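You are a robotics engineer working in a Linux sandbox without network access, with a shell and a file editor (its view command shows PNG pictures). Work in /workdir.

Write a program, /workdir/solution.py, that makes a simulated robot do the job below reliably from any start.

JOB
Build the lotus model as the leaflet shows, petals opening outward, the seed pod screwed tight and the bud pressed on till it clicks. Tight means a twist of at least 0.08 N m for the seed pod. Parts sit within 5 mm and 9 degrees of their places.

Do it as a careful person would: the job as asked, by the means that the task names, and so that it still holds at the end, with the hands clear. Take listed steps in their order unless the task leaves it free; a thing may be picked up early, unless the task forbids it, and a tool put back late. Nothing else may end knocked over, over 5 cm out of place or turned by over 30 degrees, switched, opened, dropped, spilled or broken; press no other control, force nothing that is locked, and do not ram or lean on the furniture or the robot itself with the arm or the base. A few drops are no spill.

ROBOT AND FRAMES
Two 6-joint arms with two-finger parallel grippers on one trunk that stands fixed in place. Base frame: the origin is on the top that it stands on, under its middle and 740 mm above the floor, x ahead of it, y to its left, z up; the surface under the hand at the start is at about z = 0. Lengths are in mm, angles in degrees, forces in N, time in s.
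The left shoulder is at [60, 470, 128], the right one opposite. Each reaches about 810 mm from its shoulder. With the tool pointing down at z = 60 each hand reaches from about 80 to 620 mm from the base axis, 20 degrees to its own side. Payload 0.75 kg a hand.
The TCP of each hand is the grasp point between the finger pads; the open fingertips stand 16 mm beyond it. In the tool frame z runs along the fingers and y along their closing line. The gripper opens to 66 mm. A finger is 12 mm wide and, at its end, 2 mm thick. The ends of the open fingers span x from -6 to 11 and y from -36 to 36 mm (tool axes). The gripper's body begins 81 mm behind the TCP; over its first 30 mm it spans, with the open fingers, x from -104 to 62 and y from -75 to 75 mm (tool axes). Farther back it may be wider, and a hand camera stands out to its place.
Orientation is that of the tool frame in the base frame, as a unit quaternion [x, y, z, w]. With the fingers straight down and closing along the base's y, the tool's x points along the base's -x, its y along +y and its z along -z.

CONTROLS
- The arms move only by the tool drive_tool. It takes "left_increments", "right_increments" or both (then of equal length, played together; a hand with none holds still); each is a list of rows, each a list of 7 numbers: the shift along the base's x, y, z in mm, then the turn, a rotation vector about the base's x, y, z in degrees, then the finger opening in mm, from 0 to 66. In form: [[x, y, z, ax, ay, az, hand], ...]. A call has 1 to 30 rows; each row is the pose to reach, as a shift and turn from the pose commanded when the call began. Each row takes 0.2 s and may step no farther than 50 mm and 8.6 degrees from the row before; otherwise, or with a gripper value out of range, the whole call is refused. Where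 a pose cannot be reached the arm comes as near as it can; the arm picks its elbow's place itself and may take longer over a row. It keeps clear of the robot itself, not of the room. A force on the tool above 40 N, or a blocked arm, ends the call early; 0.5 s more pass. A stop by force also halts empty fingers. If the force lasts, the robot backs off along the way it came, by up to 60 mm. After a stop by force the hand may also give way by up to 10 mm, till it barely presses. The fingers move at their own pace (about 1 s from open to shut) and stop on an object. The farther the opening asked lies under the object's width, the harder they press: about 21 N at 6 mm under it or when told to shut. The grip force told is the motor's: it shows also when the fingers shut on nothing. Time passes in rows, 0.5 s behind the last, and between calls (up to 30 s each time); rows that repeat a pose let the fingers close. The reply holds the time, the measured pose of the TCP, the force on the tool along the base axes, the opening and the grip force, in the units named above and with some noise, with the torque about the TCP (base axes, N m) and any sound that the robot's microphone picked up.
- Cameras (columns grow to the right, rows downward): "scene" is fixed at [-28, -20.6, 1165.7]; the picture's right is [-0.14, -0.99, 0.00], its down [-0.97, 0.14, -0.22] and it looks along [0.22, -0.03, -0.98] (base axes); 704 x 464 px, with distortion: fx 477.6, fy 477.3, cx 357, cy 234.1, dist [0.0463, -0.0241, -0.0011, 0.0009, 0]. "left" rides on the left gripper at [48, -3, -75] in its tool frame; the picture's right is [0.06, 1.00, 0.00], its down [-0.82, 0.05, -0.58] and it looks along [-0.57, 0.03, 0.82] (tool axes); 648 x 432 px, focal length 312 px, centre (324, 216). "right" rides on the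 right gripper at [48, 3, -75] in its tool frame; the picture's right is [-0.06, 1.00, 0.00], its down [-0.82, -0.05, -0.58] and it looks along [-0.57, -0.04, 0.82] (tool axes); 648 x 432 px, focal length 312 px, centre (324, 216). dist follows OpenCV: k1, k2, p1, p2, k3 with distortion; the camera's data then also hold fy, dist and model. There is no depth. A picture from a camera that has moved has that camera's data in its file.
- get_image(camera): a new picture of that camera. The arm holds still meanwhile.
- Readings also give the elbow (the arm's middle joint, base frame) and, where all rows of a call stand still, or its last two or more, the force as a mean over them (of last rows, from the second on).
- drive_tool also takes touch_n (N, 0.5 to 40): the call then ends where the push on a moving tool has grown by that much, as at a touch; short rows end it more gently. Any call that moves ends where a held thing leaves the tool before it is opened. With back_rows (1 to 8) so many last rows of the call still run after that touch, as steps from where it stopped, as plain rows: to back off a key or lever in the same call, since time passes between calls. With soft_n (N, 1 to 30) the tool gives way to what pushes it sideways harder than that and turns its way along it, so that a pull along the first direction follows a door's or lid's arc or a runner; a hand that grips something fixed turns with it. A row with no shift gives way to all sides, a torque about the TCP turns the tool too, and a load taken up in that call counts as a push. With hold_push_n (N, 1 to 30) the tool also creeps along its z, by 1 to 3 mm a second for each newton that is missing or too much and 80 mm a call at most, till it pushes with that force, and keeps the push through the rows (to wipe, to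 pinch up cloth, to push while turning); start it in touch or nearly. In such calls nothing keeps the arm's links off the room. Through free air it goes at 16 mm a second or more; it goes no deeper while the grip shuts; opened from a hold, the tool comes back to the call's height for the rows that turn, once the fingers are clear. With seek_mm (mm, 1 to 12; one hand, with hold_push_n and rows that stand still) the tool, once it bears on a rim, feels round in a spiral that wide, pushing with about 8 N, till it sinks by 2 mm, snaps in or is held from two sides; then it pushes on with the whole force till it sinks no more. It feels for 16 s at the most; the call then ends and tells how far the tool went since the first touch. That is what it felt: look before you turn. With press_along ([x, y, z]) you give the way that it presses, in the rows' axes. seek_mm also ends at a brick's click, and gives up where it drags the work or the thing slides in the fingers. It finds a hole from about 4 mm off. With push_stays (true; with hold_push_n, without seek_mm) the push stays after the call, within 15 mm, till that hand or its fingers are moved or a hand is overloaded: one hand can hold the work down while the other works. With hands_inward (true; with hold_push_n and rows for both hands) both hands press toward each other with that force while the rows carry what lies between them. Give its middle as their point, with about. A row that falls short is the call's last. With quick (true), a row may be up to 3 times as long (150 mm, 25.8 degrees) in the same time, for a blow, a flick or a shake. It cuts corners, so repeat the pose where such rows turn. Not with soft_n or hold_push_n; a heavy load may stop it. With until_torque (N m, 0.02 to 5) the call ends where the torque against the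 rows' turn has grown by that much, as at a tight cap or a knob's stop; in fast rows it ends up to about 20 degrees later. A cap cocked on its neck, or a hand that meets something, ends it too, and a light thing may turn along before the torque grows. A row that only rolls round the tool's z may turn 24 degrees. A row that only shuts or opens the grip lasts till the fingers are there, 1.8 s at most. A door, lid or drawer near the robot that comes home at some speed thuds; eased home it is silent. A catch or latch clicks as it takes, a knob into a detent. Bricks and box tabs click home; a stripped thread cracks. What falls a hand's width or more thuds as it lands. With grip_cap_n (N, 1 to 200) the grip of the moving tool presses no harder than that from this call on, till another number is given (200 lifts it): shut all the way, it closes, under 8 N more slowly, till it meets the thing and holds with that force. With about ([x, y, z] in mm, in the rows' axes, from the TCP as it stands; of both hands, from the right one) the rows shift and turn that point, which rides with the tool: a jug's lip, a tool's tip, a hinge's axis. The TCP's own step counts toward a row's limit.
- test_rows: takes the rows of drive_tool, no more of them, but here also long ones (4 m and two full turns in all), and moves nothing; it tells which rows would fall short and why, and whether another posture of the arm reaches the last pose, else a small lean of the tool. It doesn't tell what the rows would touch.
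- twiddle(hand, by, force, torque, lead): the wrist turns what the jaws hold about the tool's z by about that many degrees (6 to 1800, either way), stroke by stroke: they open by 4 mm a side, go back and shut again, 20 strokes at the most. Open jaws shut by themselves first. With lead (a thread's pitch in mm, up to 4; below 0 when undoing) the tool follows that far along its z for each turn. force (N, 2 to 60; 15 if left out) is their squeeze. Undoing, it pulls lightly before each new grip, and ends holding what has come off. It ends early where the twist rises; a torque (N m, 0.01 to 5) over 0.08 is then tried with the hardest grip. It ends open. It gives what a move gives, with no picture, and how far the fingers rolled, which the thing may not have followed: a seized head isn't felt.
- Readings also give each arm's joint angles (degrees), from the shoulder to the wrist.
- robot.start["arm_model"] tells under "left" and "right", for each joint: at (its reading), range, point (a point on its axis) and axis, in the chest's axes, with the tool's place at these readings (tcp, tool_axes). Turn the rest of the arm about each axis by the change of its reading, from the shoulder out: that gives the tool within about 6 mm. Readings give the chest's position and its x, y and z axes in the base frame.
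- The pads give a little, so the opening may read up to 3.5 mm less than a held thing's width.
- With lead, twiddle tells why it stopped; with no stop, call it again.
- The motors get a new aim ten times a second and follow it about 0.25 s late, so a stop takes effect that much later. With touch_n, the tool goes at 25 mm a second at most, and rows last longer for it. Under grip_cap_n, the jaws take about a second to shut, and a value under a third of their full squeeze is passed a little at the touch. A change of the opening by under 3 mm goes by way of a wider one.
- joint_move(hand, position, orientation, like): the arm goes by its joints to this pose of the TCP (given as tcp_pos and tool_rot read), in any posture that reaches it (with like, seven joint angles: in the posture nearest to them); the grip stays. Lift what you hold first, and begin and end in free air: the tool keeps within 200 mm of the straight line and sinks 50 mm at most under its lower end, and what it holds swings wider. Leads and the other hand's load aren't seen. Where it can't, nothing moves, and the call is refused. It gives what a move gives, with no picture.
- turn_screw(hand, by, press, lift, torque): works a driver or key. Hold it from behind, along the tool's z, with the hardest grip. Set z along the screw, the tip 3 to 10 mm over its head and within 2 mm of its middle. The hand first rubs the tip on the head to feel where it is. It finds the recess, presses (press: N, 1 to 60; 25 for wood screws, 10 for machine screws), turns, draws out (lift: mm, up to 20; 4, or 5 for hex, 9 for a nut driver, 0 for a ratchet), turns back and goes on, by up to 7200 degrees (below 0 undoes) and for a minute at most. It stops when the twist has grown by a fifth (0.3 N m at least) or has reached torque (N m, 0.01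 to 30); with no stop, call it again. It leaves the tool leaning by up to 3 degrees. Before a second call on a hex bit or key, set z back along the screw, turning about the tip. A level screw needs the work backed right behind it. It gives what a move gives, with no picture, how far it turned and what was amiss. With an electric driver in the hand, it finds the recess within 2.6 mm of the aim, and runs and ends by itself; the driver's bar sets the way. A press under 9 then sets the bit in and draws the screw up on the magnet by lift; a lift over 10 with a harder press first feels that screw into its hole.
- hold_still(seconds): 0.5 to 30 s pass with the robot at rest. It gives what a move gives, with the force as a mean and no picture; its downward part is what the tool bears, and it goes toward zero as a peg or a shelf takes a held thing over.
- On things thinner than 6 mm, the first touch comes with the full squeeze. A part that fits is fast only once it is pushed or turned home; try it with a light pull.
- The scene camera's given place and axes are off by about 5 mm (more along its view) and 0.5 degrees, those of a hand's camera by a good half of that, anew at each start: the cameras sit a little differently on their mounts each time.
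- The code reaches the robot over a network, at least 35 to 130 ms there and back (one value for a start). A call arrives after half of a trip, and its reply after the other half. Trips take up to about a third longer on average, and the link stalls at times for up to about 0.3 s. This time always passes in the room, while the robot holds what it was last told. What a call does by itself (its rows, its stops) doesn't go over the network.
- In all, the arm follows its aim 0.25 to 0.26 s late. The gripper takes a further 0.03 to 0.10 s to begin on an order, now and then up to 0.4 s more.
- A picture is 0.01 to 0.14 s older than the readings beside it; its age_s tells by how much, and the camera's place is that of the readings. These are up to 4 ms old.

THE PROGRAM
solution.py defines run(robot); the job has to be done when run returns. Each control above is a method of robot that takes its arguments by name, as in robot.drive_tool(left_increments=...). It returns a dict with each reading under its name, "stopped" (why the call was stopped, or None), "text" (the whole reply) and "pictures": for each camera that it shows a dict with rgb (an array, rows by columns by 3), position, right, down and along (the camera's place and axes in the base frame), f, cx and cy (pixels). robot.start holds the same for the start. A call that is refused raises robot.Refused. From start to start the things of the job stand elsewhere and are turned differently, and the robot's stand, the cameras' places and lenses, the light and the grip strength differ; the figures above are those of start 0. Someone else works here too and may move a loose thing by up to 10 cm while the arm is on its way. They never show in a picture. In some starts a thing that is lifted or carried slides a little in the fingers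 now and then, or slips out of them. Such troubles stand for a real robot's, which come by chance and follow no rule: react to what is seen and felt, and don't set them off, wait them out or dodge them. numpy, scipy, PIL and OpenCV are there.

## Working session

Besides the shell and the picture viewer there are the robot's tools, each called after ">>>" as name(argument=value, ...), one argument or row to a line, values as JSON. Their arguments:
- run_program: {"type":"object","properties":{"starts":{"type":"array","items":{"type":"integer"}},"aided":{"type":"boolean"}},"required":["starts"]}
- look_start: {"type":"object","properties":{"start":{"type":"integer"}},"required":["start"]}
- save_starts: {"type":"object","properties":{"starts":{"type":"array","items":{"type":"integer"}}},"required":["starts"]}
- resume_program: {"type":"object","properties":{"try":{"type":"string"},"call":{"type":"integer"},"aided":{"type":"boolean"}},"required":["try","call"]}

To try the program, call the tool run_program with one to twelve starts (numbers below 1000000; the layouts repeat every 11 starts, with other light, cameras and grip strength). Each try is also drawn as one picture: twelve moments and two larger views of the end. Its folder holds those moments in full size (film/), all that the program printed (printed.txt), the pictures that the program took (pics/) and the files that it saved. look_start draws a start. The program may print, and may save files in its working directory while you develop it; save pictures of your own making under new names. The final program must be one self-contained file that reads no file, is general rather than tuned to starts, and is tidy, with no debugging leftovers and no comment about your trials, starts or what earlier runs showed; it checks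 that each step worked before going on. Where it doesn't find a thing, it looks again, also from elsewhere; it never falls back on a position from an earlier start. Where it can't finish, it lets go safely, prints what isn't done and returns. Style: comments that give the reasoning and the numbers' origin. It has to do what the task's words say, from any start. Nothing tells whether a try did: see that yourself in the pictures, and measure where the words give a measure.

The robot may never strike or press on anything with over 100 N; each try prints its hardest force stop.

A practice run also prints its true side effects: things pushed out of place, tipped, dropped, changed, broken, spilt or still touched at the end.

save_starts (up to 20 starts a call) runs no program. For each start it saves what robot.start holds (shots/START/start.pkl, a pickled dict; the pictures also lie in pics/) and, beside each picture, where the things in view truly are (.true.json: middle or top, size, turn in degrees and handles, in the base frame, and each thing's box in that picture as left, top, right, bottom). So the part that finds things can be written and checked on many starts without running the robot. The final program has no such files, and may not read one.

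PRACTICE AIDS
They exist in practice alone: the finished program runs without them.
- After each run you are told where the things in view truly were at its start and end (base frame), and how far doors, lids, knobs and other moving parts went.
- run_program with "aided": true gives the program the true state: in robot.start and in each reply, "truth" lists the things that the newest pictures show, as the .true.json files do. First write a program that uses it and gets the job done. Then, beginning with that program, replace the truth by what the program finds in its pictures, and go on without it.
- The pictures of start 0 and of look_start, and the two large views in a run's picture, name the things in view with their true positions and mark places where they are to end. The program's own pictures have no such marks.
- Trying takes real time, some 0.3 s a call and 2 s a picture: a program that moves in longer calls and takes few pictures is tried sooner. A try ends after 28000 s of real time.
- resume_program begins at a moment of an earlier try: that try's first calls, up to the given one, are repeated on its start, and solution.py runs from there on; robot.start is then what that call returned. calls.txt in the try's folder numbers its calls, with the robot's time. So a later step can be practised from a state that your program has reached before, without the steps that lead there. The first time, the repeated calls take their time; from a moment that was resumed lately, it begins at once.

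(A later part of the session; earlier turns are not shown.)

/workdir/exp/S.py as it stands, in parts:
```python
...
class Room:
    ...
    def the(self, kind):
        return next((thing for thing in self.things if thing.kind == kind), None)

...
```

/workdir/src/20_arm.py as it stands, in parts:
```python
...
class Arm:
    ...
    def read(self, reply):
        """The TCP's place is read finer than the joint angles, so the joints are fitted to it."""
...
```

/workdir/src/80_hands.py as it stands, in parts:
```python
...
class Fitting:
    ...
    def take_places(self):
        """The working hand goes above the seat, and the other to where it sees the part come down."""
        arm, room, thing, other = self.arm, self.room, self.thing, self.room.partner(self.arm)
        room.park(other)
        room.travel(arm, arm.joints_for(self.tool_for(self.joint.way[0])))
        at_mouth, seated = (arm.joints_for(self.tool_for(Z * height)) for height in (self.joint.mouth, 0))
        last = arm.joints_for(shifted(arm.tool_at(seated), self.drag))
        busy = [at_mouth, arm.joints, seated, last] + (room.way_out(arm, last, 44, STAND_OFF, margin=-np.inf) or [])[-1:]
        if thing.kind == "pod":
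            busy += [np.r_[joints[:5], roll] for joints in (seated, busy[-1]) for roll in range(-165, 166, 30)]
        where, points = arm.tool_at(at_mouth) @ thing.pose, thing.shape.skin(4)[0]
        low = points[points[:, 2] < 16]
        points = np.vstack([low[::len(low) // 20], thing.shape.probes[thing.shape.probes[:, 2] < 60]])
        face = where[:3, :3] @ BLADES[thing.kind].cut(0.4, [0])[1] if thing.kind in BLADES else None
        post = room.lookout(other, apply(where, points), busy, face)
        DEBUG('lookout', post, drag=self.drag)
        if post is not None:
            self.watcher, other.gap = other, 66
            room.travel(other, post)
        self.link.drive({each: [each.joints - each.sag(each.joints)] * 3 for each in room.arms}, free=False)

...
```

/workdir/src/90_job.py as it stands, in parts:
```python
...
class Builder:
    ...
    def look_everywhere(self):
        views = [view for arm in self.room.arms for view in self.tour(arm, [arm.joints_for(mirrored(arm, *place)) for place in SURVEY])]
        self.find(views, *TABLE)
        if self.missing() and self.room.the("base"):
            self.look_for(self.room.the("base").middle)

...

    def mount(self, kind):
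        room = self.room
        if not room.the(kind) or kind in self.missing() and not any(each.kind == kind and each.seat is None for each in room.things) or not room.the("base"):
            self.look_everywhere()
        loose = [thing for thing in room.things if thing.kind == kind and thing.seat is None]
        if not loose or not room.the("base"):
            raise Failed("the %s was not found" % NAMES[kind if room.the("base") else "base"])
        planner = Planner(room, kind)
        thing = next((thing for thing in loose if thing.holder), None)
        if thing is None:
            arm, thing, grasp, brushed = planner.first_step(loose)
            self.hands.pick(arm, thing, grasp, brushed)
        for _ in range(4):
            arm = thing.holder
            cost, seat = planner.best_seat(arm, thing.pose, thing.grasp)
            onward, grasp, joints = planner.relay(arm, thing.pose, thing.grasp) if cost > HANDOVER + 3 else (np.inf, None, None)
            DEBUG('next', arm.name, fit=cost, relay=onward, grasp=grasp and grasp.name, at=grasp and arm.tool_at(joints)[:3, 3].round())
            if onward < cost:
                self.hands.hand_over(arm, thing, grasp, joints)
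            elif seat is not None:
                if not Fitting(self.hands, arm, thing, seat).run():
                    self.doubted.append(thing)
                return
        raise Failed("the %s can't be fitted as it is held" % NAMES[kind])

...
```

```bash
cd /workdir && cat build.py dev.py exp/dry.py exp/d1.py exp/d3.py exp/col.py exp/h0.py; ls exp runs
```

```text
import sys, glob, re
src=''.join(open(f).read() for f in sorted(glob.glob('/workdir/src/*.py')))
arg=sys.argv[1] if len(sys.argv)>1 else None
if arg=='final':
    src=re.sub(r'(?m)^\s*(DEBUG\w*|CHECKPOINT)\(.*\n','',src)
    open('/workdir/solution.py','w').write(src.rstrip()+'\n')
else:
    dev=src+open('/workdir/dev.py').read()
    open('/workdir/exp/S.py','w').write(dev)
    if arg: open('/workdir/solution.py','w').write(dev+open(arg).read())

# ======================= development only
import pickle as _pk, time as _time, os as _os, traceback as _tb
np.set_printoptions(precision=2, suppress=True, linewidth=170)
_REC = None; _LOG = None
def DEBUG(tag, *a, trace=False, **k):
    if trace: k['where'] = ' < '.join('%s:%d' % (f.name, f.lineno) for f in _tb.extract_tb(_sys.exc_info()[2])[::-1][:5])
    t = '%4d %5.0f' % (_REC.n, _REC.t) if _REC else ''
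    print(t, tag, *[np.round(x, 2) if isinstance(x, (float, np.floating)) else x for x in a], *['%s=%s' % (n, np.round(v, 2) if isinstance(v, (float, np.floating)) else v) for n, v in k.items()], flush=True, file=_LOG)
class Recorder:
    def __init__(s, robot):
        global _REC, _LOG
        _LOG = open('log.txt', 'w')
        s._r = robot; s.start = robot.start; s.Refused = robot.Refused; s.n = 0; s.t = robot.start.get('time', 0); _REC = s
        s._f = open('rec.pkl', 'wb'); _pk.dump(robot.start, s._f); s.truth = robot.start.get('truth'); s.seen = set(robot.start)
    def __getattr__(s, name):
        def f(**kw):
            r = getattr(s._r, name)(**kw); s.n += 1; s.t = r.get('time', s.t); s.truth = r.get('truth', s.truth)
            o = {k: v for k, v in r.items() if k != 'text'}
            if 'pictures' in o: o['pictures'] = {c: dict(p, rgb=cv2.imencode('.png', p['rgb'], [cv2.IMWRITE_PNG_COMPRESSION, 1])[1]) for c, p in o['pictures'].items()}
            _pk.dump((name, kw, o), s._f); s._f.flush()
            extra = {k: v for k, v in r.items() if k not in s.seen and k not in ('taken', 'truth', 'pictures') and 'allow a turn' not in k and 'mean force' not in k and 'so far' not in k}
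            if extra or r['stopped']: DEBUG('   reply', name, r['stopped'], extra)
            return r
        return f
def checkpoint(name, obj):
    _publish()
    link = obj.link if hasattr(obj, 'link') else obj; r = link.robot; link.robot = None
    _os.makedirs('ck', exist_ok=True); _pk.dump((_REC.n, obj), open(name + '.ck', 'wb')); link.robot = r
class _U(_pk.Unpickler):
    def find_class(s, m, n): return globals()[n] if n in globals() and isinstance(globals()[n], type) else super().find_class(m, n)
def restore(path, robot=None):
    n, obj = _U(open(path, 'rb')).load(); link = obj.link if hasattr(obj, 'link') else obj; link.robot = robot
    if robot is not None: robot.n = n
    return obj
import sys as _sys, types as _types
def _publish():
    m = _sys.modules.setdefault('S', _types.ModuleType('S'))
    for k, v in list(globals().items()):
        if isinstance(v, type) and v.__module__ in (__name__, 'S'): v.__module__ = 'S'; setattr(m, k, v)

def records(run):
    f = open('/workdir/runs/%s/rec.pkl' % run, 'rb'); start = _pk.load(f)
    def gen():
        while True:
            try: name, kw, r = _pk.load(f)
            except EOFError: return
            yield name, kw, r
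    return start, gen()
def unpack(r):
    if 'pictures' in r: r = dict(r, pictures={c: dict(p, rgb=cv2.imdecode(p['rgb'], 1)) for c, p in r['pictures'].items()})
    return r
class Replay:
    class Refused(Exception): pass
    def __init__(s, run): s.start, s.g = records(run); s.n = 0
    def __getattr__(s, name):
        def f(**kw):
            n, k, r = next(s.g); s.n += 1
            assert n == name, (s.n, n, name)
            return unpack(r)
        return f
def all_views(run, link, first=0, skip=0):
    """views of a recorded run with the calibration of link; dict call number -> View"""
    start, g = records(run); out = {}
    for a in link.arms: a.read(start)
    for n, (name, kw, r) in enumerate(g, first + 1):
        if 'left_tcp_pos' in r:
            for a in link.arms: a.read(r)
        if name == 'get_image' and kw['camera'] != 'scene' and n > skip:
            a = link.arms[HANDS.index(kw['camera'])]; out[n] = View(a, unpack(r)['pictures'][a.name]); out[n].truth = r.get('truth')
    return out

class Fake:
    """replays the first n calls of a run, then moves ideally and repeats the last picture"""
    class Refused(Exception): pass
    def __init__(s, run, n): s.rp = Replay(run); s.start = s.rp.start; s.left = n; s.last = s.start; s.pic = dict(s.start['pictures']); s.moved = False; s.aim = {}; s.width = {h: 0 for h in HANDS}
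    def __getattr__(s, name):
        def f(**kw):
            if s.left > 0:
                s.left -= 1; r = getattr(s.rp, name)(**kw)
                if 'left_tcp_pos' in r: s.last = r
                return r
            if name == 'get_image': return dict(stopped=None, pictures=s.pic)
            r = dict(s.last); r['stopped'] = None; r['text'] = ''; s.moved = True
            for h in HANDS:
                rows = kw.get(h + '_increments')
                if rows:
                    sh = np.array([60, 470 if h == 'left' else -470, 128.]); j = np.array(r[h + '_joint angles'])[READ_SLOTS] * READ_SIGNS[h]; A = Arm.__new__(Arm); A.shoulder = sh; A.extra_friction = 0; T0 = chain(sh, s.aim.get(h, j - A.sag(j)))[0]; prev = T0
                    for row in rows:
                        T = nudged(T0, np.array(row[:6])); d = twist_between(prev, T); prev = T
                        assert norm(d[:3]) <= 50 and norm(d[3:]) <= 8.6, d
                        s.aim[h] = unchain(sh, T); to = s.aim[h] + A.sag(j); j = np.clip(j, to - A.friction(j), to + A.friction(j)); T = chain(sh, j)[0]
                    q = np.zeros(7); q[READ_SLOTS] = j * READ_SIGNS[h]
                    r.update({h + '_joint angles': list(q), h + '_tcp_pos': list(T[:3, 3]), h + '_tool_rot': list(Rotation.from_matrix(T[:3, :3]).as_quat()), h + '_opening': rows[-1][6] or s.width[h]})
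                    r['time'] += 0.2 * len(rows) + 0.5
            s.last = r; return r
        return f

_LAST = {}; NOVIEW = False
def DEBUG_FIT(things, views, normal, shifts):
    _LAST['shifts'] = shifts
    c = np.linalg.inv(normal)
    for i, t in enumerate(things): t.doubt = np.sqrt(np.diag(c))[6 * i:6 * i + 6]
def moved(thing, first):
    at = FINGERTIPS if isinstance(thing.holder, Arm) else apply(first, thing.shape.centre)
    return np.r_[apply(thing.pose @ inverse(first), at) - at, twist_between(first, thing.pose)[3:]].round(1)
def DEBUG_VIEW(tag, view, things, others=()):
    if _REC is None: return
    if isinstance(view, list): return [DEBUG_VIEW(tag + ' ' + v.arm.name[0], v, things, others) for v in view]
    if NOVIEW: return
    im = cv2.resize(view.rgb, None, fx=2, fy=2, interpolation=cv2.INTER_CUBIC)
    for th in things:
        T = shifted(th.place(view), view.shift * (view.arm not in th.carriers())); p, a, k = th.shape.outline(apply(inverse(T), view.eye), 1.5); P = apply(T, p)
        ok = view.frames(P); ok[ok] = unhidden(view.eye, (P + 2 * unit(view.eye - P))[ok], blockers(view, [o for o in others if o is not th]))
        for q, kk in zip(view.project(P[ok]) * 2 + .5, k[ok]): im[int(q[1] + .5):int(q[1] + 2.5), int(q[0] + .5):int(q[0] + 2.5)] = [(255, 0, 0), (0, 0, 255), (0, 255, 255)][kk]
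    _os.makedirs('dv', exist_ok=True); cv2.imwrite('dv/%04d_%s.jpg' % (_REC.n, tag.replace(' ', '_')), im[..., ::-1], [cv2.IMWRITE_JPEG_QUALITY, 88])
def CHECKPOINT(name, obj):
    if _REC: checkpoint('ck/%04d_%s' % (_REC.n, name), obj)

_run = run
def dev_run(robot):
    import resource
    robot = Recorder(robot)
    try: _run(robot)
    except Exception: _tb.print_exc(file=_LOG); print(_tb.format_exc()[-300:])
    DEBUG('END', cpu=_time.process_time(), mb=resource.getrusage(0).ru_maxrss // 1024)
run = dev_run
_recover = Builder.recover
def _logged(s, *a):
    try: _recover(s, *a)
    except Failed as e: DEBUG('TROUBLE in recover', e, trace=True); raise
Builder.recover = _logged

VERBOSE = False
def DEBUG_FIND(*a, **k):
    if VERBOSE: DEBUG(*a, **k)
import runpy,sys,os
os.makedirs('/tmp/dry',exist_ok=True); os.chdir('/tmp/dry')
g=runpy.run_path('/workdir/solution.py'); G=g['run'].__globals__
real=G['fit']; fake=G['Fake'](sys.argv[1],int(sys.argv[2]))
def fit(spreads,views,others,rounds=(),riders=(),loose=(),**k):
    if fake.left>0 or not fake.moved: return real(spreads,views,others,rounds,riders,loose,**k)
    for t in list(spreads)+list(riders): t.support,t.seen=.9,200
G['fit']=fit; G['DEBUG_VIEW']=lambda *a,**k:0
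close=G['Hands'].close_on
def close_on(s,arm,thing,grasp): fake.width[arm.name]=grasp.width-1; close(s,arm,thing,grasp)
G['Hands'].close_on=close_on
G["Fitting"].screw_home=lambda s:0; G["Fitting"].click_home=lambda s:0
G["run"](fake)
from g4 import *
import time,S
verbose=len(sys.argv)==2
if not verbose: S.DEBUG=lambda *a,**k:0
TN={'blue':'base','bud':'stalk','flower':'stem','large':'large','small':'small','yellow':'ring','round':'leaf'}
for s in map(int,sys.argv[1:]):
    link=survey_of(s); V=link.views; t0=time.process_time()
    known=[find_leaflet(link.pts,V)]; t1=time.process_time()
    known+=search(['left tray','right tray','base','leaf','stem','stalk'],V,known,(0,-680,0),(660,680,150)); t2=time.process_time()
    known+=search(['ring','pod','bud']+['large','small']*6,V,known,(0,-680,0),(660,680,80)); t3=time.process_time()
    tr=truth('009_start%d'%s); out=[]; used=[]; off=[th for th in known if th.kind=='base'][0].middle-[t for t in tr if 'base' in t['name']][0]['centre']
    for th in known:
        m=[(norm(th.middle-t['centre']),t) for t in tr if TN[t['name'].split()[0]]==th.kind]; tilt=angle_between(th.pose[:3,2],Z)
        if m:
            d,t=min(m,key=lambda x:x[0]); used.append(t)
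            if verbose or th.support<.6 or abs(tilt-t['tilt'])>3 or norm(th.middle-t['centre']-off)>6: out.append('%s %.2f d%s t%+.0f'%(th.kind,th.support,(th.middle-t['centre']).round().astype(int).tolist(),tilt-t['tilt']))
        elif th.support<.6 or th.kind in('pod','bud'): out.append('%s %.2f @%s t%.0f'%(th.kind,th.support,th.middle.round().astype(int).tolist(),tilt))
    out+=['MISSED %s %s'%(t['name'],t['centre']) for t in tr if not any(t is u for u in used)]
    print('L',s%11,len(known),'t %.1f %.1f %.1f'%(t1-t0,t2-t1,t3-t2),'; '.join(out).replace(', ',','))
    pickle.dump((link,known),open('/tmp/known%d.pkl'%s,'wb'))
    if verbose: whole([V[k] for k in (0,4,7,9,19,20,22,24,26)],known,'../v/a.png',others=known)
from g4 import *
import time,S
S.DEBUG=lambda *a,**k:0
def room_of(s):
    link,known=pickle.load(open('/tmp/known%d.pkl'%s,'rb'))
    room=Room(link)
    for t in known: room.things.append(Thing(t.kind,t.pose))
    trays=np.array([t.pose[:3,3] for t in room.things if 'tray' in t.kind]); room.table=trays[:,2].mean(); room.right_wall,room.back_wall=trays[:,1].min()-405,trays[:,0].mean()+400
    for a in room.arms: a.joints=a.joints_for(mirrored(a,*HOME)); a.opening=66
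    return room
short=lambda g:g.name.replace('across ','a').replace('round ','r').replace(' ',',')
if __name__=='__main__':
  for s in map(int,sys.argv[1:]):
    room=room_of(s); out=[]; t0=time.process_time()
    for kind in ['leaf','stem','ring','pod']+['large']*6+['small']*6+['stalk','bud']:
        ts=[t for t in room.things if t.kind==kind and t.holder is None]
        if not ts: continue
        t1=time.process_time(); P=Planner(room,kind)
        try:
            arm,t,g,br=P.first_step(ts); txt='%s %s%s %s'%(kind,arm.name[0],'!'*bool(br),short(g))
            for n in range(4):
                c=P.finish_cost(arm,g)
                if c<=HANDOVER+3: break
                c2,g2,j=P.relay(arm,inverse(g.tool),g)
                if c<=c2: break
                txt+=' >%s %s'%(arm.tool_at(j)[:3,3].round().astype(int).tolist() if 0 else '',short(g2)); arm,g=room.partner(arm),g2
            c,seat=P.best_seat(arm,inverse(g.tool),g); txt+=' %s%.1f'%(arm.name[0],c)
        except Failed as e: t=ts[0]; seat=None; txt='%s FAIL'%kind
        if seat is None: seat=P.seats[0]
        out.append(txt+' (%.0fs)'%(time.process_time()-t1))
        t.holder,t.pose=P.carrier,seat
    print('L',s%11,'%.0fs'%(time.process_time()-t0),'; '.join(out),flush=True)
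import runpy,sys,os,pickle,copy
run=sys.argv[2]
os.makedirs('/tmp/rp'+run,exist_ok=True); os.chdir('/tmp/rp'+run)
g=runpy.run_path(sys.argv[1]); G=g['run'].__globals__
class R(G['Replay']):
    def __getattr__(s,n):
        f=super().__getattr__(n)
        return lambda **k: dict(f(**k),text='')
real=G['fit']; out=[]; import cv2
def fit(spreads,views,others,rounds=G['FINE'],riders=(),loose=()):
    pre={t:t.pose for t in spreads}
    real(spreads,views,others,rounds,riders,loose)
    if G['_REC'].n>64 and len(views)<=2:
        things=list(dict.fromkeys([*others,*spreads])); ix={t:i for i,t in enumerate(things)}
        ho=lambda t: None if t.holder is None else t.holder.name if isinstance(t.holder,G['Arm']) else ix.get(t.holder)
        out.append(dict(n=G['_REC'].n,things=[(t.kind,t.pose,ho(t)) for t in things],fitted=[(ix[t],pre[t],list(spreads[t]),t.support) for t in spreads],riders=[ix[r] for r in riders],
          views=[dict(arm=v.arm.name,png=cv2.imencode('.png',v.rgb,[cv2.IMWRITE_PNG_COMPRESSION,1])[1],camera=v.camera,f=v.f,centre=v.centre,white=v.arm.white,tools={a.name:T for a,T in v.tools.items()},open={a.name:o for a,(j,o) in v.hands.items()},joints={a.name:j for a,(j,o) in v.hands.items()}) for v in views]))
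G['fit']=fit; G['DEBUG_VIEW']=lambda *a,**k:0; G['CHECKPOINT']=lambda *a:0
G['run'](R(run))
pickle.dump(out,open('/workdir/runs/%s/fits.pkl'%run,'wb')); print(len(out))
os.remove('rec.pkl')
"""recorded fits (exp/col.py) as live objects"""
import sys; sys.path.insert(0,'/workdir/exp')
from S import *
import S,pickle,copy
class Case:
    def __init__(s,d,run):
        s.n,s.run=d['n'],run; s.arms={}
        for h in HANDS:
            a=s.arms[h]=Arm.__new__(Arm); a.name=h; a.T=d['views'][-1]['tools'][h]; a.place=(lambda a: lambda view=None: view.tools[a] if view else a.T)(a)
        s.views=[]
        for v in d['views']:
            w=View.__new__(View); w.arm=s.arms[v['arm']]; w.arm.white=v['white']; w.rgb=cv2.imdecode(v['png'],1); w.camera=v['camera']; w.eye=w.camera[:3,3]; w.f=v['f']; w.centre=v['centre']; w.white=None; w.shift=np.zeros(3)
            w.tools={s.arms[h]:T for h,T in v['tools'].items()}; w.tool=w.tools[w.arm]; w.hands={s.arms[h]:(v['joints'][h],o) for h,o in v['open'].items()}; s.views.append(w)
        s.things=[Thing(k,p) for k,p,h in d['things']]
        for t,(k,p,h) in zip(s.things,d['things']): t.holder=s.arms[h] if isinstance(h,str) else None if h is None else s.things[h]
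        s.fitted=[s.things[i] for i,*_ in d['fitted']]; s.thing=s.fitted[0]; s.pre=[f[1] for f in d['fitted']]; s.spreads={s.things[f[0]]:f[2] for f in d['fitted']}
        for t,f in zip(s.fitted,d['fitted']): t.support=f[3]
        s.riders=[s.things[i] for i in d['riders']]
        s.loose=[v for v in s.views if isinstance(s.thing.holder,Arm) and v.arm is not s.thing.holder and len(s.views)>1]
def cases(run,want=lambda d:True):
    out={}
    for d in pickle.load(open('/workdir/runs/%s/fits.pkl'%run,'rb')):
        if want(d): out.setdefault((d['n'],d['fitted'][0][0]),[]).append(d)
    return [Case(max(ds,key=lambda d:d['fitted'][0][3]),run) for ds in out.values()]
kind_of=lambda d:d['things'][d['fitted'][0][0]][0]
def zoom(view,things,others,shift=(0,0,0),size=480,span=None,label='',centre=None):
    T=shifted(things[0].place(view),shift); px=view.project(apply(T,things[0].shape.probes)); c=(px.min(0)+px.max(0))/2; half=span or (px.max(0)-px.min(0)).max()/2*1.2+6
    if centre is not None: c=view.project(apply(T,centre))
    k=size/2/half; im=cv2.warpAffine(view.rgb,np.array([[k,0,size/2-k*c[0]],[0,k,size/2-k*c[1]]]),(size,size),flags=cv2.INTER_CUBIC)
    for th in things:
        T=shifted(th.place(view),np.array(shift)*(view.arm not in th.carriers())); p,a,kk=th.shape.outline(apply(inverse(T),view.eye),10/k*norm(T[:3,3]-view.eye)/view.f); P=apply(T,p)
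        ok=view.frames(P); ok[ok]=unhidden(view.eye,(P+2*unit(view.eye-P))[ok],blockers(view,[o for o in others if o is not th]))
        for q,j in zip((view.project(P[ok])-c)*k+size/2,kk[ok]): cv2.circle(im,(int(q[0]+.5),int(q[1]+.5)),1,[(255,0,0),(0,0,255),(0,255,255)][j],-1)
    cv2.putText(im,label,(3,14),0,.5,(255,255,0),1); return im
def sheet(ims,cols,out='/workdir/v/a.jpg'):
    ims=ims+[ims[0]*0]*(-len(ims)%cols); cv2.imwrite(out,np.vstack([np.hstack(ims[i:i+cols]) for i in range(0,len(ims),cols)])[...,::-1],[cv2.IMWRITE_JPEG_QUALITY,90])
exp:
S.py
an1.py
an10.py
an11.py
an12.py
an13.py
an14.py
an15.py
an16.py
an17.py
an2.py
an3.py
an4.py
an5.py
an6.py
an7.py
an8.py
an9.py
c1.py
c2.py
c3.py
col.py
d1.py
d2.py
d3.py
design.py
dry.py
e1.py
e10.py
e2.py
e3.py
e4.py
e5.py
e6.py
e7.py
e8.py
e9.py
full.py
g0.py
g1.py
g2.py
g3.py
g4.py
h0.py
h1.py
kin.py
lib0.py
m1.py
m10.py
m11.py
m12.py
m13.py
m14.py
m2.py
m3.py
m4.py
m5.py
m6.py
m7.py
m8.py
m9.py
meas.py
mont.py
p0.py
petal.pkl
px.py
sfm.py
sol013.py
t1.py

runs:
002_start5
003_start0
004_start2
004_start6
004_start9
005_start2
005_start6
006_start0
006_start6
006_start9
007_start0
007_start2
007_start6
008_start0
008_start2
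008_start6
009_start11
009_start12
009_start13
009_start14
009_start15
009_start16
009_start17
009_start18
009_start19
009_start20
009_start21
010_start22
010_start27
011_start22
011_start24
011_start27
012_start22
012_start24
013_start22
013_start25
013_start27
```

```bash
cd /workdir && export OMP_NUM_THREADS=1 OPENBLAS_NUM_THREADS=1 && python3 - <<'E'
import re
p='src/80_hands.py'; s=open(p).read()
s=s.replace("low[::len(low) // 20]","low[::max(1, len(low) // 20)]")
open(p,'w').write(s)
p='src/90_job.py'; s=open(p).read()
old=s[s.index("    def mount(self, kind):"):s.index("        if not loose or not room.the(\"base\"):")]
new='''    def loose(self, kind):
        return [thing for thing in self.room.things if thing.kind == kind and thing.seat is None]

    def mount(self, kind):
        room = self.room
        if not self.loose(kind) or not room.the("base"):
            self.look_everywhere()
        loose = self.loose(kind)
'''
s=s.replace(old,new)
open(p,'w').write(s)
E
python3 build.py exp/full.py && time python3 exp/dry.py 009_start11 63; cut -c1-200 /tmp/dry/log.txt | grep -v 'sight\|watch\|peck\|sits\|at grasp\|gripped' | tail -90
```

```text
Stopped: no way was found to take up the small petal.
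Not mounted: small petal (1), bud stalk (1), bud (1)
  63   104 calib errors=[[ 0.6   0.1  -0.   -1.63  0.65  0.64  0.05 -0.46  0.03 -0.07 -0.08 -0.35  0.06 -3.28  0.15 -0.03  0.01]
 [ 1.42 -0.27  0.28 -4.2  -0.81 -2.28 -0.05  0.46 -0.03 -0.24  0.08 -1.15  0.85 -0.37  0.2   0.23 -0.03]] leftover=[0.06 0.06 0.05 0.01 0.01 0.01] n=2848 px=0.23 per=[  0   0  14   0  96   5  42  76  
  63   104 found; missing []
  63   104 stock leaflet [540, -110, 131] 0.34 right tray [303, -378, 14] 0.67 left tray [301, 193, 14] 0.65 base [215, -111, 13] 0.61 stem [362, 81, 70] 0.78 leaf [129, -316, 34] 0.73 stalk [391, -39
  63   104 plan right [ 129. -316.   34.] round 0 0 0 cost=0.01 brushed=0
  76   119 next right fit=0.0 relay=inf grasp=None at=None
  77   121 lookout [-46.94  54.11  40.81 -53.56  85.44  92.63] drag=[0. 0. 0.]
  95   138 plan left [362.  81.  70.] round 0 15 30 cost=0.44 brushed=0
 107   157 next left fit=0.34 relay=inf grasp=None at=None
 109   163 lookout [102.98  -9.87 150.64 -82.9   45.83 132.17] drag=[0. 0. 0.]
 127   180 plan right [ 300. -334.   19.] round 0 0 0 cost=0.03 brushed=0
 137   197 next right fit=0.03 relay=inf grasp=None at=None
 138   200 lookout [-52.52  16.67  92.85 -58.41  60.68  94.06] drag=[0. 0. 0.]
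 156   216 plan right [368. -89.  16.] round 0 0 0 cost=0.0 brushed=0
 165   232 next right fit=0.0 relay=inf grasp=None at=None
 166   235 lookout [-64.06 -12.2  123.41 -52.06  26.41  65.78] drag=[0. 0. 0.]
 181   249 plan left [148. 140.   3.] across 0.55 -1 -15 1 8 cost=6.61 brushed=0
 190   263 next left fit=inf relay=6.05 grasp=flat 1 0 at=[220. 200. 150.]
 204   282 next right fit=0.0 relay=inf grasp=None at=None
 207   294 lookout [-63.67  33.06  57.43 -33.64  68.41  63.16] drag=[0. 0. 0.]
 225   310 plan left [494. 257.   3.] across 0.55 1 -15 1 8 cost=6.52 brushed=0
 234   323 next left fit=inf relay=6.04 grasp=flat -1 0 at=[220. 200. 150.]
 248   341 next right fit=0.0 relay=inf grasp=None at=None
 251   352 lookout [-83.94  27.86  58.07   5.31  68.68  -9.54] drag=[0. 0. 0.]
 269   368 plan left [313. 162.  25.] across 0.65 1 -15 1 8 cost=7.12 brushed=0
 279   384 next left fit=inf relay=6.09 grasp=flat 1 0 at=[220. 100. 150.]
 292   399 next right fit=0.13 relay=inf grasp=None at=None
 294   405 lookout [-78.17  27.17  59.18   9.38  69.2  -19.37] drag=[0. 0. 0.]
 312   421 plan left [ 54. 320.   3.] across 0.45 -1 -15 1 8 cost=7.29 brushed=0
 321   436 next left fit=inf relay=6.28 grasp=flat 1 -15 at=[220. 200. 150.]
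 335   455 next right fit=0.18 relay=inf grasp=None at=None
 340   474 lookout [-63.36  37.68  49.34 -38.36  89.86  85.33] drag=[0. 0. 0.]
 359   491 plan left [418. 357.   3.] across 0.55 1 0 1 5 cost=10.64 brushed=0
 370   513 next left fit=inf relay=9.46 grasp=flat -1 45 at=[310. 200. 150.]
 384   532 next right fit=3.42 relay=inf grasp=None at=None
 387   545 lookout [-87.04  33.15  49.06  25.17  88.73 -70.59] drag=[0. 0. 0.]
 406   563 plan right [178.  46.   7.] tab 1 -60 1 5 cost=10.23 brushed=7
 416   582 next right fit=inf relay=6.62 grasp=flat -1 30 at=[220. 100. 150.]
 429   597 next left fit=0.73 relay=inf grasp=None at=None
 431   604 lookout [ 79.97 -10.79 109.5   -6.32  58.8   27.42] drag=[0. 0. 0.]
 449   619 plan right [ 292. -501.   18.] across 0.55 -1 -15 1 5 cost=7.87 brushed=0
 458   633 next right fit=inf relay=6.22 grasp=flat 1 0 at=[220. 200. 150.]
 473   656 next left fit=0.0 relay=inf grasp=None at=None
 475   664 lookout [  26.58   -4.3   120.04   61.53   77.85 -110.49] drag=[0. 0. 0.]
 493   680 plan right [ 394. -455.   10.] tab -1 -15 1 5 cost=8.29 brushed=0
 504   701 next right fit=inf relay=6.11 grasp=flat 1 0 at=[ 400. -100.  150.]
 519   722 next left fit=0.0 relay=inf grasp=None at=None
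 521   729 lookout [ 72.97 -36.24 133.28   4.76  43.51   1.38] drag=[0. 0. 0.]
 539   744 plan right [ 356. -576.    2.] across 0.55 -1 -15 1 3 cost=10.03 brushed=0
 549   761 next right fit=inf relay=6.83 grasp=flat -1 -30 at=[400.  -0. 150.]
 563   780 next left fit=0.73 relay=inf grasp=None at=None
 565   789 lookout [ 59.92 -26.8  131.38  18.91  37.68 -20.11] drag=[0. 0. 0.]
 583   804 plan right [ 282. -596.    2.] tab 1 -15 1 2 cost=15.54 brushed=0
 593   820 next right fit=inf relay=12.23 grasp=across 0.55 1 0 -1 8 at=[ 400. -200.  240.]
 607   841 next left fit=inf relay=6.04 grasp=flat 1 0 at=[310. 100. 150.]
 622   865 next right fit=0.0 relay=inf grasp=None at=None
 625   875 lookout [-82.13   6.9   93.05   8.02  39.74 -10.57] drag=[0. 0. 0.]
 643   891 plan right [ 227. -539.    3.] tab 1 -15 1 2 cost=16.93 brushed=0
 653   909 next right fit=inf relay=12.14 grasp=across 0.55 1 0 -1 8 at=[ 400. -200.  240.]
 666   926 next left fit=inf relay=6.04 grasp=flat 1 0 at=[310. 100. 150.]
 681   950 next right fit=0.0 relay=inf grasp=None at=None
 684   960 lookout [-62.74  14.24  82.91 -30.35  55.09  54.11] drag=[0. 0. 0.]
 702   976 TROUBLE no way was found to take up the small petal where=first_step:1739 < mount:2224 < build:2273
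 706   979 TROUBLE no way was found to take up the small petal where=first_step:1739 < mount:2224 < build:2273
 710   982 TROUBLE no way was found to take up the small petal where=first_step:1739 < mount:2224 < build:2273
 714   985 TROUBLE no way was found to take up the small petal where=first_step:1739 < mount:2224 < build:2273
 718   989 TROUBLE no way was found to take up the small petal where=first_step:1739 < mount:2224 < build:2273
 722   992 TROUBLE no way was found to take up the small petal where=first_step:1739 < mount:2224 < build:2273
 726   995 TROUBLE no way was found to take up the small petal where=first_step:1739 < mount:2224 < build:2273
 730   998 TROUBLE no way was found to take up the small petal where=first_step:1739 < mount:2224 < build:2273
 734  1001 TROUBLE no way was found to take up the small petal where=first_step:1739 < mount:2224 < build:2273
 738  1005 TROUBLE no way was found to take up the small petal where=first_step:1739 < mount:2224 < build:2273
 740  1011 END cpu=83.29 mb=239
real	1m23.753s
user	1m22.626s
sys	0m0.816s
```

```bash
cd /workdir && for r in 009_start11 009_start16 009_start21 011_start22 011_start24 011_start27 013_start22 013_start25 013_start27; do echo $r $(stat -c '%w %y' runs/$r/rec.pkl | cut -c12-19,47-55) $(wc -l < runs/$r/calls.txt) $(tail -1 runs/$r/calls.txt | cut -c1-60); done; df -h /workdir | tail -1; du -sh runs/013_start22
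```

```text
009_start11 20:02:53 20:04:01 63 63 104.5 s drive_tool
009_start16 20:02:20 20:03:29 63 63 107.0 s drive_tool
009_start21 20:02:20 20:03:29 63 63 108.3 s drive_tool
011_start22 23:12:19 23:22:14 452 452 805.7 s drive_tool
011_start24 23:12:20 23:22:25 454 454 802.2 s drive_tool
011_start27 23:12:20 23:28:20 787 787 1290.4 s drive_tool
013_start22 00:27:35 01:10:03 773 773 1770.9 s drive_tool
013_start25 00:27:34 00:55:33 660 660 1331.7 s drive_tool
013_start27 00:27:35 01:09:07 744 744 1625.4 s drive_tool
/dev/vda        252G  6.6G   75G   9% /
472M	runs/013_start22
```

```bash
cd /workdir && cp solution.py exp/sol014.py
```

```text
(no output)
```

>>> run_program(
  starts=[23,35,36,26,38,29,30,32],
)

```text
start 23: the program ran to its end; ended at 1175 s after 663 calls; force stops 0; side effects: none; picture: runs/014_start23/film.png
truly, at the start (base frame, mm): blue pond base middle [315.0, 46.0, 13.0], turned -89.0 degrees; flower stem middle [415.0, 285.0, 66.0], turned -96.0 degrees; large petal middle [357.0, 527.0, 7.0], turned -68.0 degrees; large petal middle [369.0, 402.0, 25.0], turned 37.0 degrees; large petal middle [188.0, 388.0, 3.0], turned -119.0 degrees; large petal middle [552.0, 415.0, 3.0], turned -69.0 degrees; large petal middle [123.0, 34.0, 3.0], turned -4.0 degrees; small petal middle [464.0, -369.0, 10.0], turned 138.0 degrees; small petal middle [482.0, -40.0, 3.0], turned -34.0 degrees; small petal middle [326.0, -440.0, 3.0], turned -34.0 degrees; small petal middle [477.0, -198.0, 9.0], turned 154.0 degrees; small petal middle [425.0, -138.0, 32.0], turned 157.0 degrees; small petal middle [395.0, -241.0, 18.0], turned -102.0 degrees; yellow stamen ring middle [165.0, -320.0, 12.0], turned 25.0 degrees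; bud stalk middle [441.0, -245.0, 84.0], turned -90.0 degrees; round lotus leaf middle [525.0, -287.0, 33.0], turned -95.0 degrees
truly, at the end (base frame, mm): blue pond base middle [315.0, 46.0, 13.0], turned -89.0 degrees; flower stem middle [326.0, 76.0, 64.0], turned 90.0 degrees; large petal middle [355.0, 25.0, 117.0], turned -60.0 degrees; large petal middle [356.0, 128.0, 117.0], turned 60.0 degrees; large petal middle [188.0, 388.0, 3.0], turned -119.0 degrees; large petal middle [296.0, 128.0, 117.0], turned 120.0 degrees; large petal middle [296.0, 25.0, 117.0], turned -120.0 degrees; large petal middle [267.0, 76.0, 117.0], turned 180.0 degrees; small petal middle [464.0, -369.0, 10.0], turned 138.0 degrees; small petal middle [482.0, -40.0, 3.0], turned -34.0 degrees; small petal middle [326.0, -440.0, 3.0], turned -34.0 degrees; small petal middle [477.0, -198.0, 9.0], turned 154.0 degrees; small petal middle [425.0, -138.0, 32.0], turned 157.0 degrees; small petal middle [395.0, -241.0, 18.0], turned -103.0 degrees; yellow stamen ring middle [326.0, 76.0, 112.0], turned -57.0 degrees; bud stalk middle [441.0, -245.0, 84.0], turned -90.0 degrees
Stopped: a move was cut short (out of reach).
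Not mounted: large petal (1), small petal (6), bud stalk (1), bud (1)

start 35: the program ran to its end; ended at 1487 s after 880 calls; force stops 0; side effects: none; picture: runs/014_start35/film.png
truly, at the start (base frame, mm): blue pond base middle [307.0, -27.0, 13.0], turned -90.0 degrees; flower stem middle [183.0, -22.0, 58.0], turned -92.0 degrees; large petal middle [287.0, 116.0, 11.0], turned -115.0 degrees; large petal middle [124.0, 161.0, 3.0], turned -10.0 degrees; large petal middle [432.0, 385.0, 11.0], turned 118.0 degrees; large petal middle [480.0, 97.0, 3.0], turned 93.0 degrees; large petal middle [164.0, 284.0, 3.0], turned -166.0 degrees; small petal middle [341.0, -516.0, 3.0], turned 82.0 degrees; small petal middle [288.0, -189.0, 11.0], turned -81.0 degrees; small petal middle [206.0, -460.0, 3.0], turned 85.0 degrees; small petal middle [278.0, -494.0, 3.0], turned -4.0 degrees; small petal middle [399.0, -358.0, 11.0], turned 87.0 degrees; small petal middle [492.0, -396.0, 7.0], turned -176.0 degrees; yellow stamen ring middle [98.0, -210.0, 12.0], turned -4.0 degrees; bud stalk middle [441.0, -345.0, 84.0], turned -90.0 degrees; round lotus leaf middle [436.0, -254.0, 41.0], turned -136.0 degrees
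truly, at the end (base frame, mm): blue pond base middle [307.0, -27.0, 13.0], turned -90.0 degrees; flower stem middle [319.0, 3.0, 64.0], turned 149.0 degrees; large petal middle [177.0, 359.0, 3.0], turned -17.0 degrees; large petal middle [287.0, 116.0, 11.0], turned -115.0 degrees; large petal middle [124.0, 161.0, 3.0], turned -10.0 degrees; large petal middle [432.0, 385.0, 11.0], turned 118.0 degrees; large petal middle [480.0, 97.0, 3.0], turned 93.0 degrees; large petal middle [164.0, 284.0, 3.0], turned -166.0 degrees; small petal middle [341.0, -516.0, 3.0], turned 82.0 degrees; small petal middle [288.0, -189.0, 11.0], turned -81.0 degrees; small petal middle [206.0, -460.0, 3.0], turned 85.0 degrees; small petal middle [278.0, -494.0, 3.0], turned -4.0 degrees; small petal middle [399.0, -358.0, 11.0], turned 87.0 degrees; small petal middle [492.0, -396.0, 7.0], turned -176.0 degrees; yellow stamen ring middle [319.0, 3.0, 112.0], turned 3.0 degrees; bud stalk middle [441.0, -345.0, 84.0], turned -90.0 degrees
Stopped: the seed pod was not found.
Not mounted: seed pod (1), large petal (6), small petal (6), bud stalk (1), bud (1)

start 36: the program ran to its end; ended at 2943 s after 1791 calls; force stops 1, the hardest at 41 N; side effects: none; picture: runs/014_start36/film.png
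truly, at the start (base frame, mm): blue pond base middle [293.0, 44.0, 13.0], turned -87.0 degrees; flower stem middle [461.0, 124.0, 58.0], turned -115.0 degrees; large petal middle [209.0, 390.0, 7.0], turned 26.0 degrees; large petal middle [193.0, 282.0, 3.0], turned -74.0 degrees; large petal middle [365.0, 216.0, 11.0], turned -33.0 degrees; large petal middle [325.0, 556.0, 3.0], turned 107.0 degrees; large petal middle [340.0, 327.0, 18.0], turned 166.0 degrees; large petal middle [456.0, 538.0, 3.0], turned 70.0 degrees; small petal middle [461.0, 12.0, 3.0], turned 143.0 degrees; small petal middle [446.0, -401.0, 3.0], turned -158.0 degrees; small petal middle [249.0, -111.0, 11.0], turned -158.0 degrees; small petal middle [189.0, -247.0, 3.0], turned 78.0 degrees; small petal middle [435.0, -283.0, 11.0], turned -4.0 degrees; small petal middle [493.0, -278.0, 3.0], turned 100.0 degrees; yellow stamen ring middle [472.0, -52.0, 12.0], turned -151.0 degrees; bud stalk middle [441.0, -245.0, 84.0], turned -90.0 degrees
truly, at the end (base frame, mm): blue pond base middle [294.0, 45.0, 13.0], turned -87.0 degrees; flower stem middle [304.0, 75.0, 64.0], turned 153.0 degrees; large petal middle [245.0, 72.0, 117.0], turned -177.0 degrees; large petal middle [337.0, 26.0, 117.0], turned -57.0 degrees; large petal middle [272.0, 125.0, 117.0], turned 123.0 degrees; large petal middle [332.0, 128.0, 117.0], turned 63.0 degrees; large petal middle [277.0, 22.0, 117.0], turned -117.0 degrees; large petal middle [364.0, 78.0, 117.0], turned 3.0 degrees; small petal middle [306.0, 42.0, 124.0], turned -87.0 degrees; small petal middle [332.0, 93.0, 124.0], turned 33.0 degrees; small petal middle [274.0, 89.0, 124.0], turned 153.0 degrees; small petal middle [303.0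, 108.0, 124.0], turned 93.0 degrees; small petal middle [276.0, 58.0, 124.0], turned -147.0 degrees; small petal middle [334.0, 60.0, 124.0], turned -27.0 degrees; yellow stamen ring middle [304.0, 75.0, 112.0], turned -70.0 degrees; bud stalk middle [42.0, 213.0, 10.0], turned -90.0 degrees
Stopped: a move was cut short (stopped in row 2 (left hand): the force on the tool passed its limit at 41 N (the readings are from after the stop); the commanded pose is now the measured one).
Not mounted: bud stalk (1), bud (1)

start 26: the program ran to its end; ended at 1635 s after 958 calls; force stops 0; side effects: none; picture: runs/014_start26/film.png
truly, at the start (base frame, mm): blue pond base middle [375.0, 80.0, 13.0], turned 176.0 degrees; flower stem middle [413.0, 233.0, 70.0], turned -90.0 degrees; large petal middle [324.0, 460.0, 11.0], turned 109.0 degrees; large petal middle [166.0, 239.0, 3.0], turned -129.0 degrees; large petal middle [320.0, 222.0, 11.0], turned -56.0 degrees; large petal middle [445.0, 459.0, 11.0], turned 73.0 degrees; large petal middle [165.0, 346.0, 3.0], turned 36.0 degrees; large petal middle [486.0, 308.0, 3.0], turned 65.0 degrees; small petal middle [367.0, -442.0, 3.0], turned 70.0 degrees; small petal middle [226.0, -236.0, 6.0], turned 106.0 degrees; small petal middle [435.0, -202.0, 11.0], turned -38.0 degrees; small petal middle [217.0, -57.0, 3.0], turned 159.0 degrees; small petal middle [220.0, -328.0, 6.0], turned 174.0 degrees; small petal middle [236.0, -131.0, 7.0], turned 58.0 degrees; yellow stamen ring middle [326.0, -201.0, 20.0], turned -126.0 degrees; bud stalk middle [441.0, -245.0, 84.0], turned -90.0 degrees
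truly, at the end (base frame, mm): blue pond base middle [375.0, 81.0, 13.0], turned 177.0 degrees; flower stem middle [404.0, 67.0, 64.0], turned -64.0 degrees; large petal middle [324.0, 460.0, 11.0], turned 109.0 degrees; large petal middle [166.0, 239.0, 3.0], turned -129.0 degrees; large petal middle [320.0, 222.0, 11.0], turned -56.0 degrees; large petal middle [445.0, 459.0, 11.0], turned 73.0 degrees; large petal middle [165.0, 346.0, 3.0], turned 36.0 degrees; large petal middle [486.0, 308.0, 3.0], turned 65.0 degrees; small petal middle [367.0, -442.0, 3.0], turned 70.0 degrees; small petal middle [226.0, -236.0, 6.0], turned 106.0 degrees; small petal middle [435.0, -202.0, 11.0], turned -38.0 degrees; small petal middle [217.0, -57.0, 3.0], turned 159.0 degrees; small petal middle [220.0, -328.0, 6.0], turned 174.0 degrees; small petal middle [236.0, -131.0, 7.0], turned 58.0 degrees; yellow stamen ring middle [404.0, 67.0, 112.0], turned -64.0 degrees; bud stalk middle [441.0, -245.0, 84.0], turned -90.0 degrees
Stopped: the seed pod was not found.
Not mounted: seed pod (1), large petal (6), small petal (6), bud stalk (1), bud (1)

start 38: the program ran to its end; ended at 3008 s after 1741 calls; force stops 1, the hardest at 43 N; side effects: none; picture: runs/014_start38/film.png
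truly, at the start (base frame, mm): blue pond base middle [274.0, 93.0, 13.0], turned 175.0 degrees; flower stem middle [463.0, 104.0, 58.0], turned 78.0 degrees; large petal middle [204.0, 341.0, 3.0], turned -145.0 degrees; large petal middle [200.0, 556.0, 3.0], turned 62.0 degrees; large petal middle [412.0, 233.0, 31.0], turned 151.0 degrees; large petal middle [388.0, 321.0, 21.0], turned 0.0 degrees; large petal middle [489.0, 373.0, 6.0], turned -8.0 degrees; large petal middle [323.0, 590.0, 3.0], turned 33.0 degrees; small petal middle [462.0, -409.0, 3.0], turned -53.0 degrees; small petal middle [217.0, -327.0, 3.0], turned 71.0 degrees; small petal middle [338.0, -406.0, 3.0], turned -5.0 degrees; small petal middle [187.0, -174.0, 3.0], turned 175.0 degrees; small petal middle [312.0, -72.0, 10.0], turned -133.0 degrees; small petal middle [488.0, -325.0, 6.0], turned -25.0 degrees; yellow stamen ring middle [523.0, -211.0, 12.0], turned 122.0 degrees; bud stalk middle [441.0, -245.0, 84.0], turned -90.0 degrees
truly, at the end (base frame, mm): blue pond base middle [274.0, 93.0, 13.0], turned 175.0 degrees; flower stem middle [303.0, 79.0, 64.0], turned 176.0 degrees; large petal middle [307.0, 138.0, 117.0], turned 86.0 degrees; large petal middle [356.0, 105.0, 117.0], turned 26.0 degrees; large petal middle [352.0, 45.0, 117.0], turned -34.0 degrees; large petal middle [249.0, 53.0, 117.0], turned -154.0 degrees; large petal middle [298.0, 20.0, 117.0], turned -94.0 degrees; large petal middle [253.0, 112.0, 117.0], turned 146.0 degrees; small petal middle [336.0, 77.0, 124.0], turned -4.0 degrees; small petal middle [284.0, 51.0, 124.0], turned -124.0 degrees; small petal middle [317.0, 49.0, 124.0], turned -64.0 degrees; small petal middle [321.0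, 106.0, 124.0], turned 56.0 degrees; small petal middle [288.0, 109.0, 124.0], turned 116.0 degrees; small petal middle [269.0, 82.0, 124.0], turned 176.0 degrees; yellow stamen ring middle [303.0, 79.0, 112.0], turned 85.0 degrees; bud stalk middle [192.0, 74.0, 78.0], turned 154.0 degrees
Stopped: the bud was not found.
Not mounted: bud (1)

start 29: the program ran to its end; ended at 3496 s after 2008 calls; force stops 1, the hardest at 46 N; side effects: none; picture: runs/014_start29/film.png
truly, at the start (base frame, mm): blue pond base middle [393.0, 67.0, 13.0], turned -3.0 degrees; flower stem middle [413.0, 233.0, 70.0], turned -90.0 degrees; large petal middle [530.0, 561.0, 3.0], turned 119.0 degrees; large petal middle [531.0, 377.0, 3.0], turned 134.0 degrees; large petal middle [337.0, 201.0, 10.0], turned -101.0 degrees; large petal middle [333.0, 601.0, 3.0], turned 75.0 degrees; large petal middle [396.0, 349.0, 18.0], turned 19.0 degrees; large petal middle [199.0, 380.0, 3.0], turned -120.0 degrees; small petal middle [313.0, -239.0, 11.0], turned -88.0 degrees; small petal middle [226.0, 48.0, 3.0], turned 122.0 degrees; small petal middle [498.0, -225.0, 6.0], turned -169.0 degrees; small petal middle [333.0, -165.0, 11.0], turned -179.0 degrees; small petal middle [212.0, -369.0, 6.0], turned 29.0 degrees; small petal middle [198.0, -201.0, 3.0], turned -61.0 degrees; yellow stamen ring middle [232.0, -290.0, 16.0], turned 21.0 degrees; bud stalk middle [441.0, -245.0, 84.0], turned -90.0 degrees
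truly, at the end (base frame, mm): blue pond base middle [392.0, 67.0, 13.0], turned -3.0 degrees; flower stem middle [363.0, 80.0, 64.0], turned -126.0 degrees; large petal middle [309.0, 56.0, 117.0], turned -156.0 degrees; large petal middle [411.0, 45.0, 117.0], turned -36.0 degrees; large petal middle [369.0, 139.0, 117.0], turned 84.0 degrees; large petal middle [314.0, 114.0, 117.0], turned 144.0 degrees; large petal middle [357.0, 21.0, 117.0], turned -96.0 degrees; large petal middle [417.0, 104.0, 117.0], turned 24.0 degrees; small petal middle [377.0, 50.0, 124.0], turned -66.0 degrees; small petal middle [343.0, 53.0, 124.0], turned -126.0 degrees; small petal middle [350.0, 110.0, 124.0], turned 114.0 degrees; small petal middle [396.0, 75.0, 124.0], turned -6.0 degrees; small petal middle [330.0, 83.0, 124.0], turned 174.0 degrees; small petal middle [383.0, 106.0, 124.0], turned 54.0 degrees; yellow stamen ring middle [363.0, 80.0, 112.0], turned -81.0 degrees; bud stalk middle [473.0, 85.0, 78.0], turned 96.0 degrees
Stopped: the bud was not found.
Not mounted: bud (1)

start 30: the program ran to its end; ended at 2261 s after 1339 calls; force stops 0; side effects: lotus bud on the floor; picture: runs/014_start30/film.png
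truly, at the start (base frame, mm): blue pond base middle [375.0, 59.0, 13.0], turned -19.0 degrees; flower stem middle [454.0, 504.0, 58.0], turned -89.0 degrees; large petal middle [341.0, 593.0, 3.0], turned -58.0 degrees; large petal middle [300.0, 386.0, 41.0], turned 0.0 degrees; large petal middle [330.0, 277.0, 11.0], turned -85.0 degrees; large petal middle [197.0, 283.0, 3.0], turned -127.0 degrees; large petal middle [202.0, 376.0, 3.0], turned -154.0 degrees; large petal middle [459.0, 222.0, 9.0], turned -135.0 degrees; small petal middle [203.0, 68.0, 3.0], turned -23.0 degrees; small petal middle [211.0, -286.0, 3.0], turned -55.0 degrees; small petal middle [402.0, -94.0, 12.0], turned -26.0 degrees; small petal middle [387.0, -396.0, 8.0], turned 72.0 degrees; small petal middle [272.0, -400.0, 3.0], turned -34.0 degrees; small petal middle [393.0, -291.0, 19.0], turned 105.0 degrees; yellow stamen ring middle [593.0, -286.0, 12.0], turned -87.0 degrees; bud stalk middle [441.0, -245.0, 84.0], turned -90.0 degrees
truly, at the end (base frame, mm): blue pond base middle [375.0, 59.0, 13.0], turned -19.0 degrees; flower stem middle [350.0, 80.0, 64.0], turned -79.0 degrees; large petal middle [389.0, 36.0, 117.0], turned -49.0 degrees; large petal middle [292.0, 69.0, 117.0], turned -169.0 degrees; large petal middle [369.0, 137.0, 117.0], turned 71.0 degrees; large petal middle [331.0, 24.0, 117.0], turned -109.0 degrees; large petal middle [311.0, 125.0, 117.0], turned 131.0 degrees; large petal middle [408.0, 92.0, 117.0], turned 11.0 degrees; small petal middle [319.0, 91.0, 124.0], turned 161.0 degrees; small petal middle [356.0, 48.0, 124.0], turned -79.0 degrees; small petal middle [375.0, 103.0, 124.0], turned 41.0 degrees; small petal middle [325.0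, 58.0, 124.0], turned -139.0 degrees; small petal middle [343.0, 113.0, 124.0], turned 101.0 degrees; small petal middle [382.0, 70.0, 124.0], turned -19.0 degrees; yellow stamen ring middle [350.0, 81.0, 112.0], turned -108.0 degrees; bud stalk middle [350.0, -480.0, 5.0], turned 180.0 degrees
Stopped: the fingers did not get round the bud stalk.
Not mounted: bud stalk (1), bud (1)

start 32: the program ran to its end; ended at 1480 s after 905 calls; force stops 0; side effects: none; picture: runs/014_start32/film.png
truly, at the start (base frame, mm): blue pond base middle [355.0, 0.0, 13.0], turned -87.0 degrees; flower stem middle [368.0, 186.0, 66.0], turned -172.0 degrees; large petal middle [592.0, 357.0, 3.0], turned 114.0 degrees; large petal middle [299.0, 364.0, 12.0], turned -92.0 degrees; large petal middle [221.0, 47.0, 3.0], turned 99.0 degrees; large petal middle [487.0, 518.0, 3.0], turned 159.0 degrees; large petal middle [471.0, 360.0, 9.0], turned 125.0 degrees; large petal middle [263.0, 154.0, 11.0], turned -122.0 degrees; small petal middle [321.0, -280.0, 13.0], turned 112.0 degrees; small petal middle [183.0, -159.0, 3.0], turned 66.0 degrees; small petal middle [446.0, -465.0, 3.0], turned -85.0 degrees; small petal middle [490.0, -56.0, 3.0], turned 143.0 degrees; small petal middle [295.0, -222.0, 11.0], turned -134.0 degrees; small petal middle [212.0, -227.0, 7.0], turned 2.0 degrees; yellow stamen ring middle [188.0, -327.0, 12.0], turned -77.0 degrees; bud stalk middle [441.0, -295.0, 84.0], turned -90.0 degrees
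truly, at the end (base frame, mm): blue pond base middle [355.0, 1.0, 13.0], turned -86.0 degrees; flower stem middle [365.0, 32.0, 64.0], turned 32.0 degrees; large petal middle [393.0, 84.0, 117.0], turned 62.0 degrees; large petal middle [425.0, 34.0, 117.0], turned 2.0 degrees; large petal middle [334.0, 82.0, 117.0], turned 122.0 degrees; large petal middle [338.0, -21.0, 117.0], turned -118.0 degrees; large petal middle [306.0, 30.0, 117.0], turned -178.0 degrees; large petal middle [396.0, -19.0, 117.0], turned -58.0 degrees; small petal middle [394.0, 49.0, 124.0], turned 32.0 degrees; small petal middle [336.0, 48.0, 124.0], turned 152.0 degrees; small petal middle [366.0, -2.0, 124.0], turned -88.0 degrees; small petal middle [490.0, -56.0, 3.0], turned 143.0 degrees; small petal middle [337.0, 14.0, 124.0], turned -148.0 degrees; small petal middle [364.0, 65.0, 124.0], turned 92.0 degrees; yellow stamen ring middle [365.0, 32.0, 112.0], turned -175.0 degrees; bud stalk middle [441.0, -295.0, 84.0], turned -90.0 degrees
Stopped: no way was found to take up the small petal.
Not mounted: small petal (1), bud stalk (1), bud (1)
```

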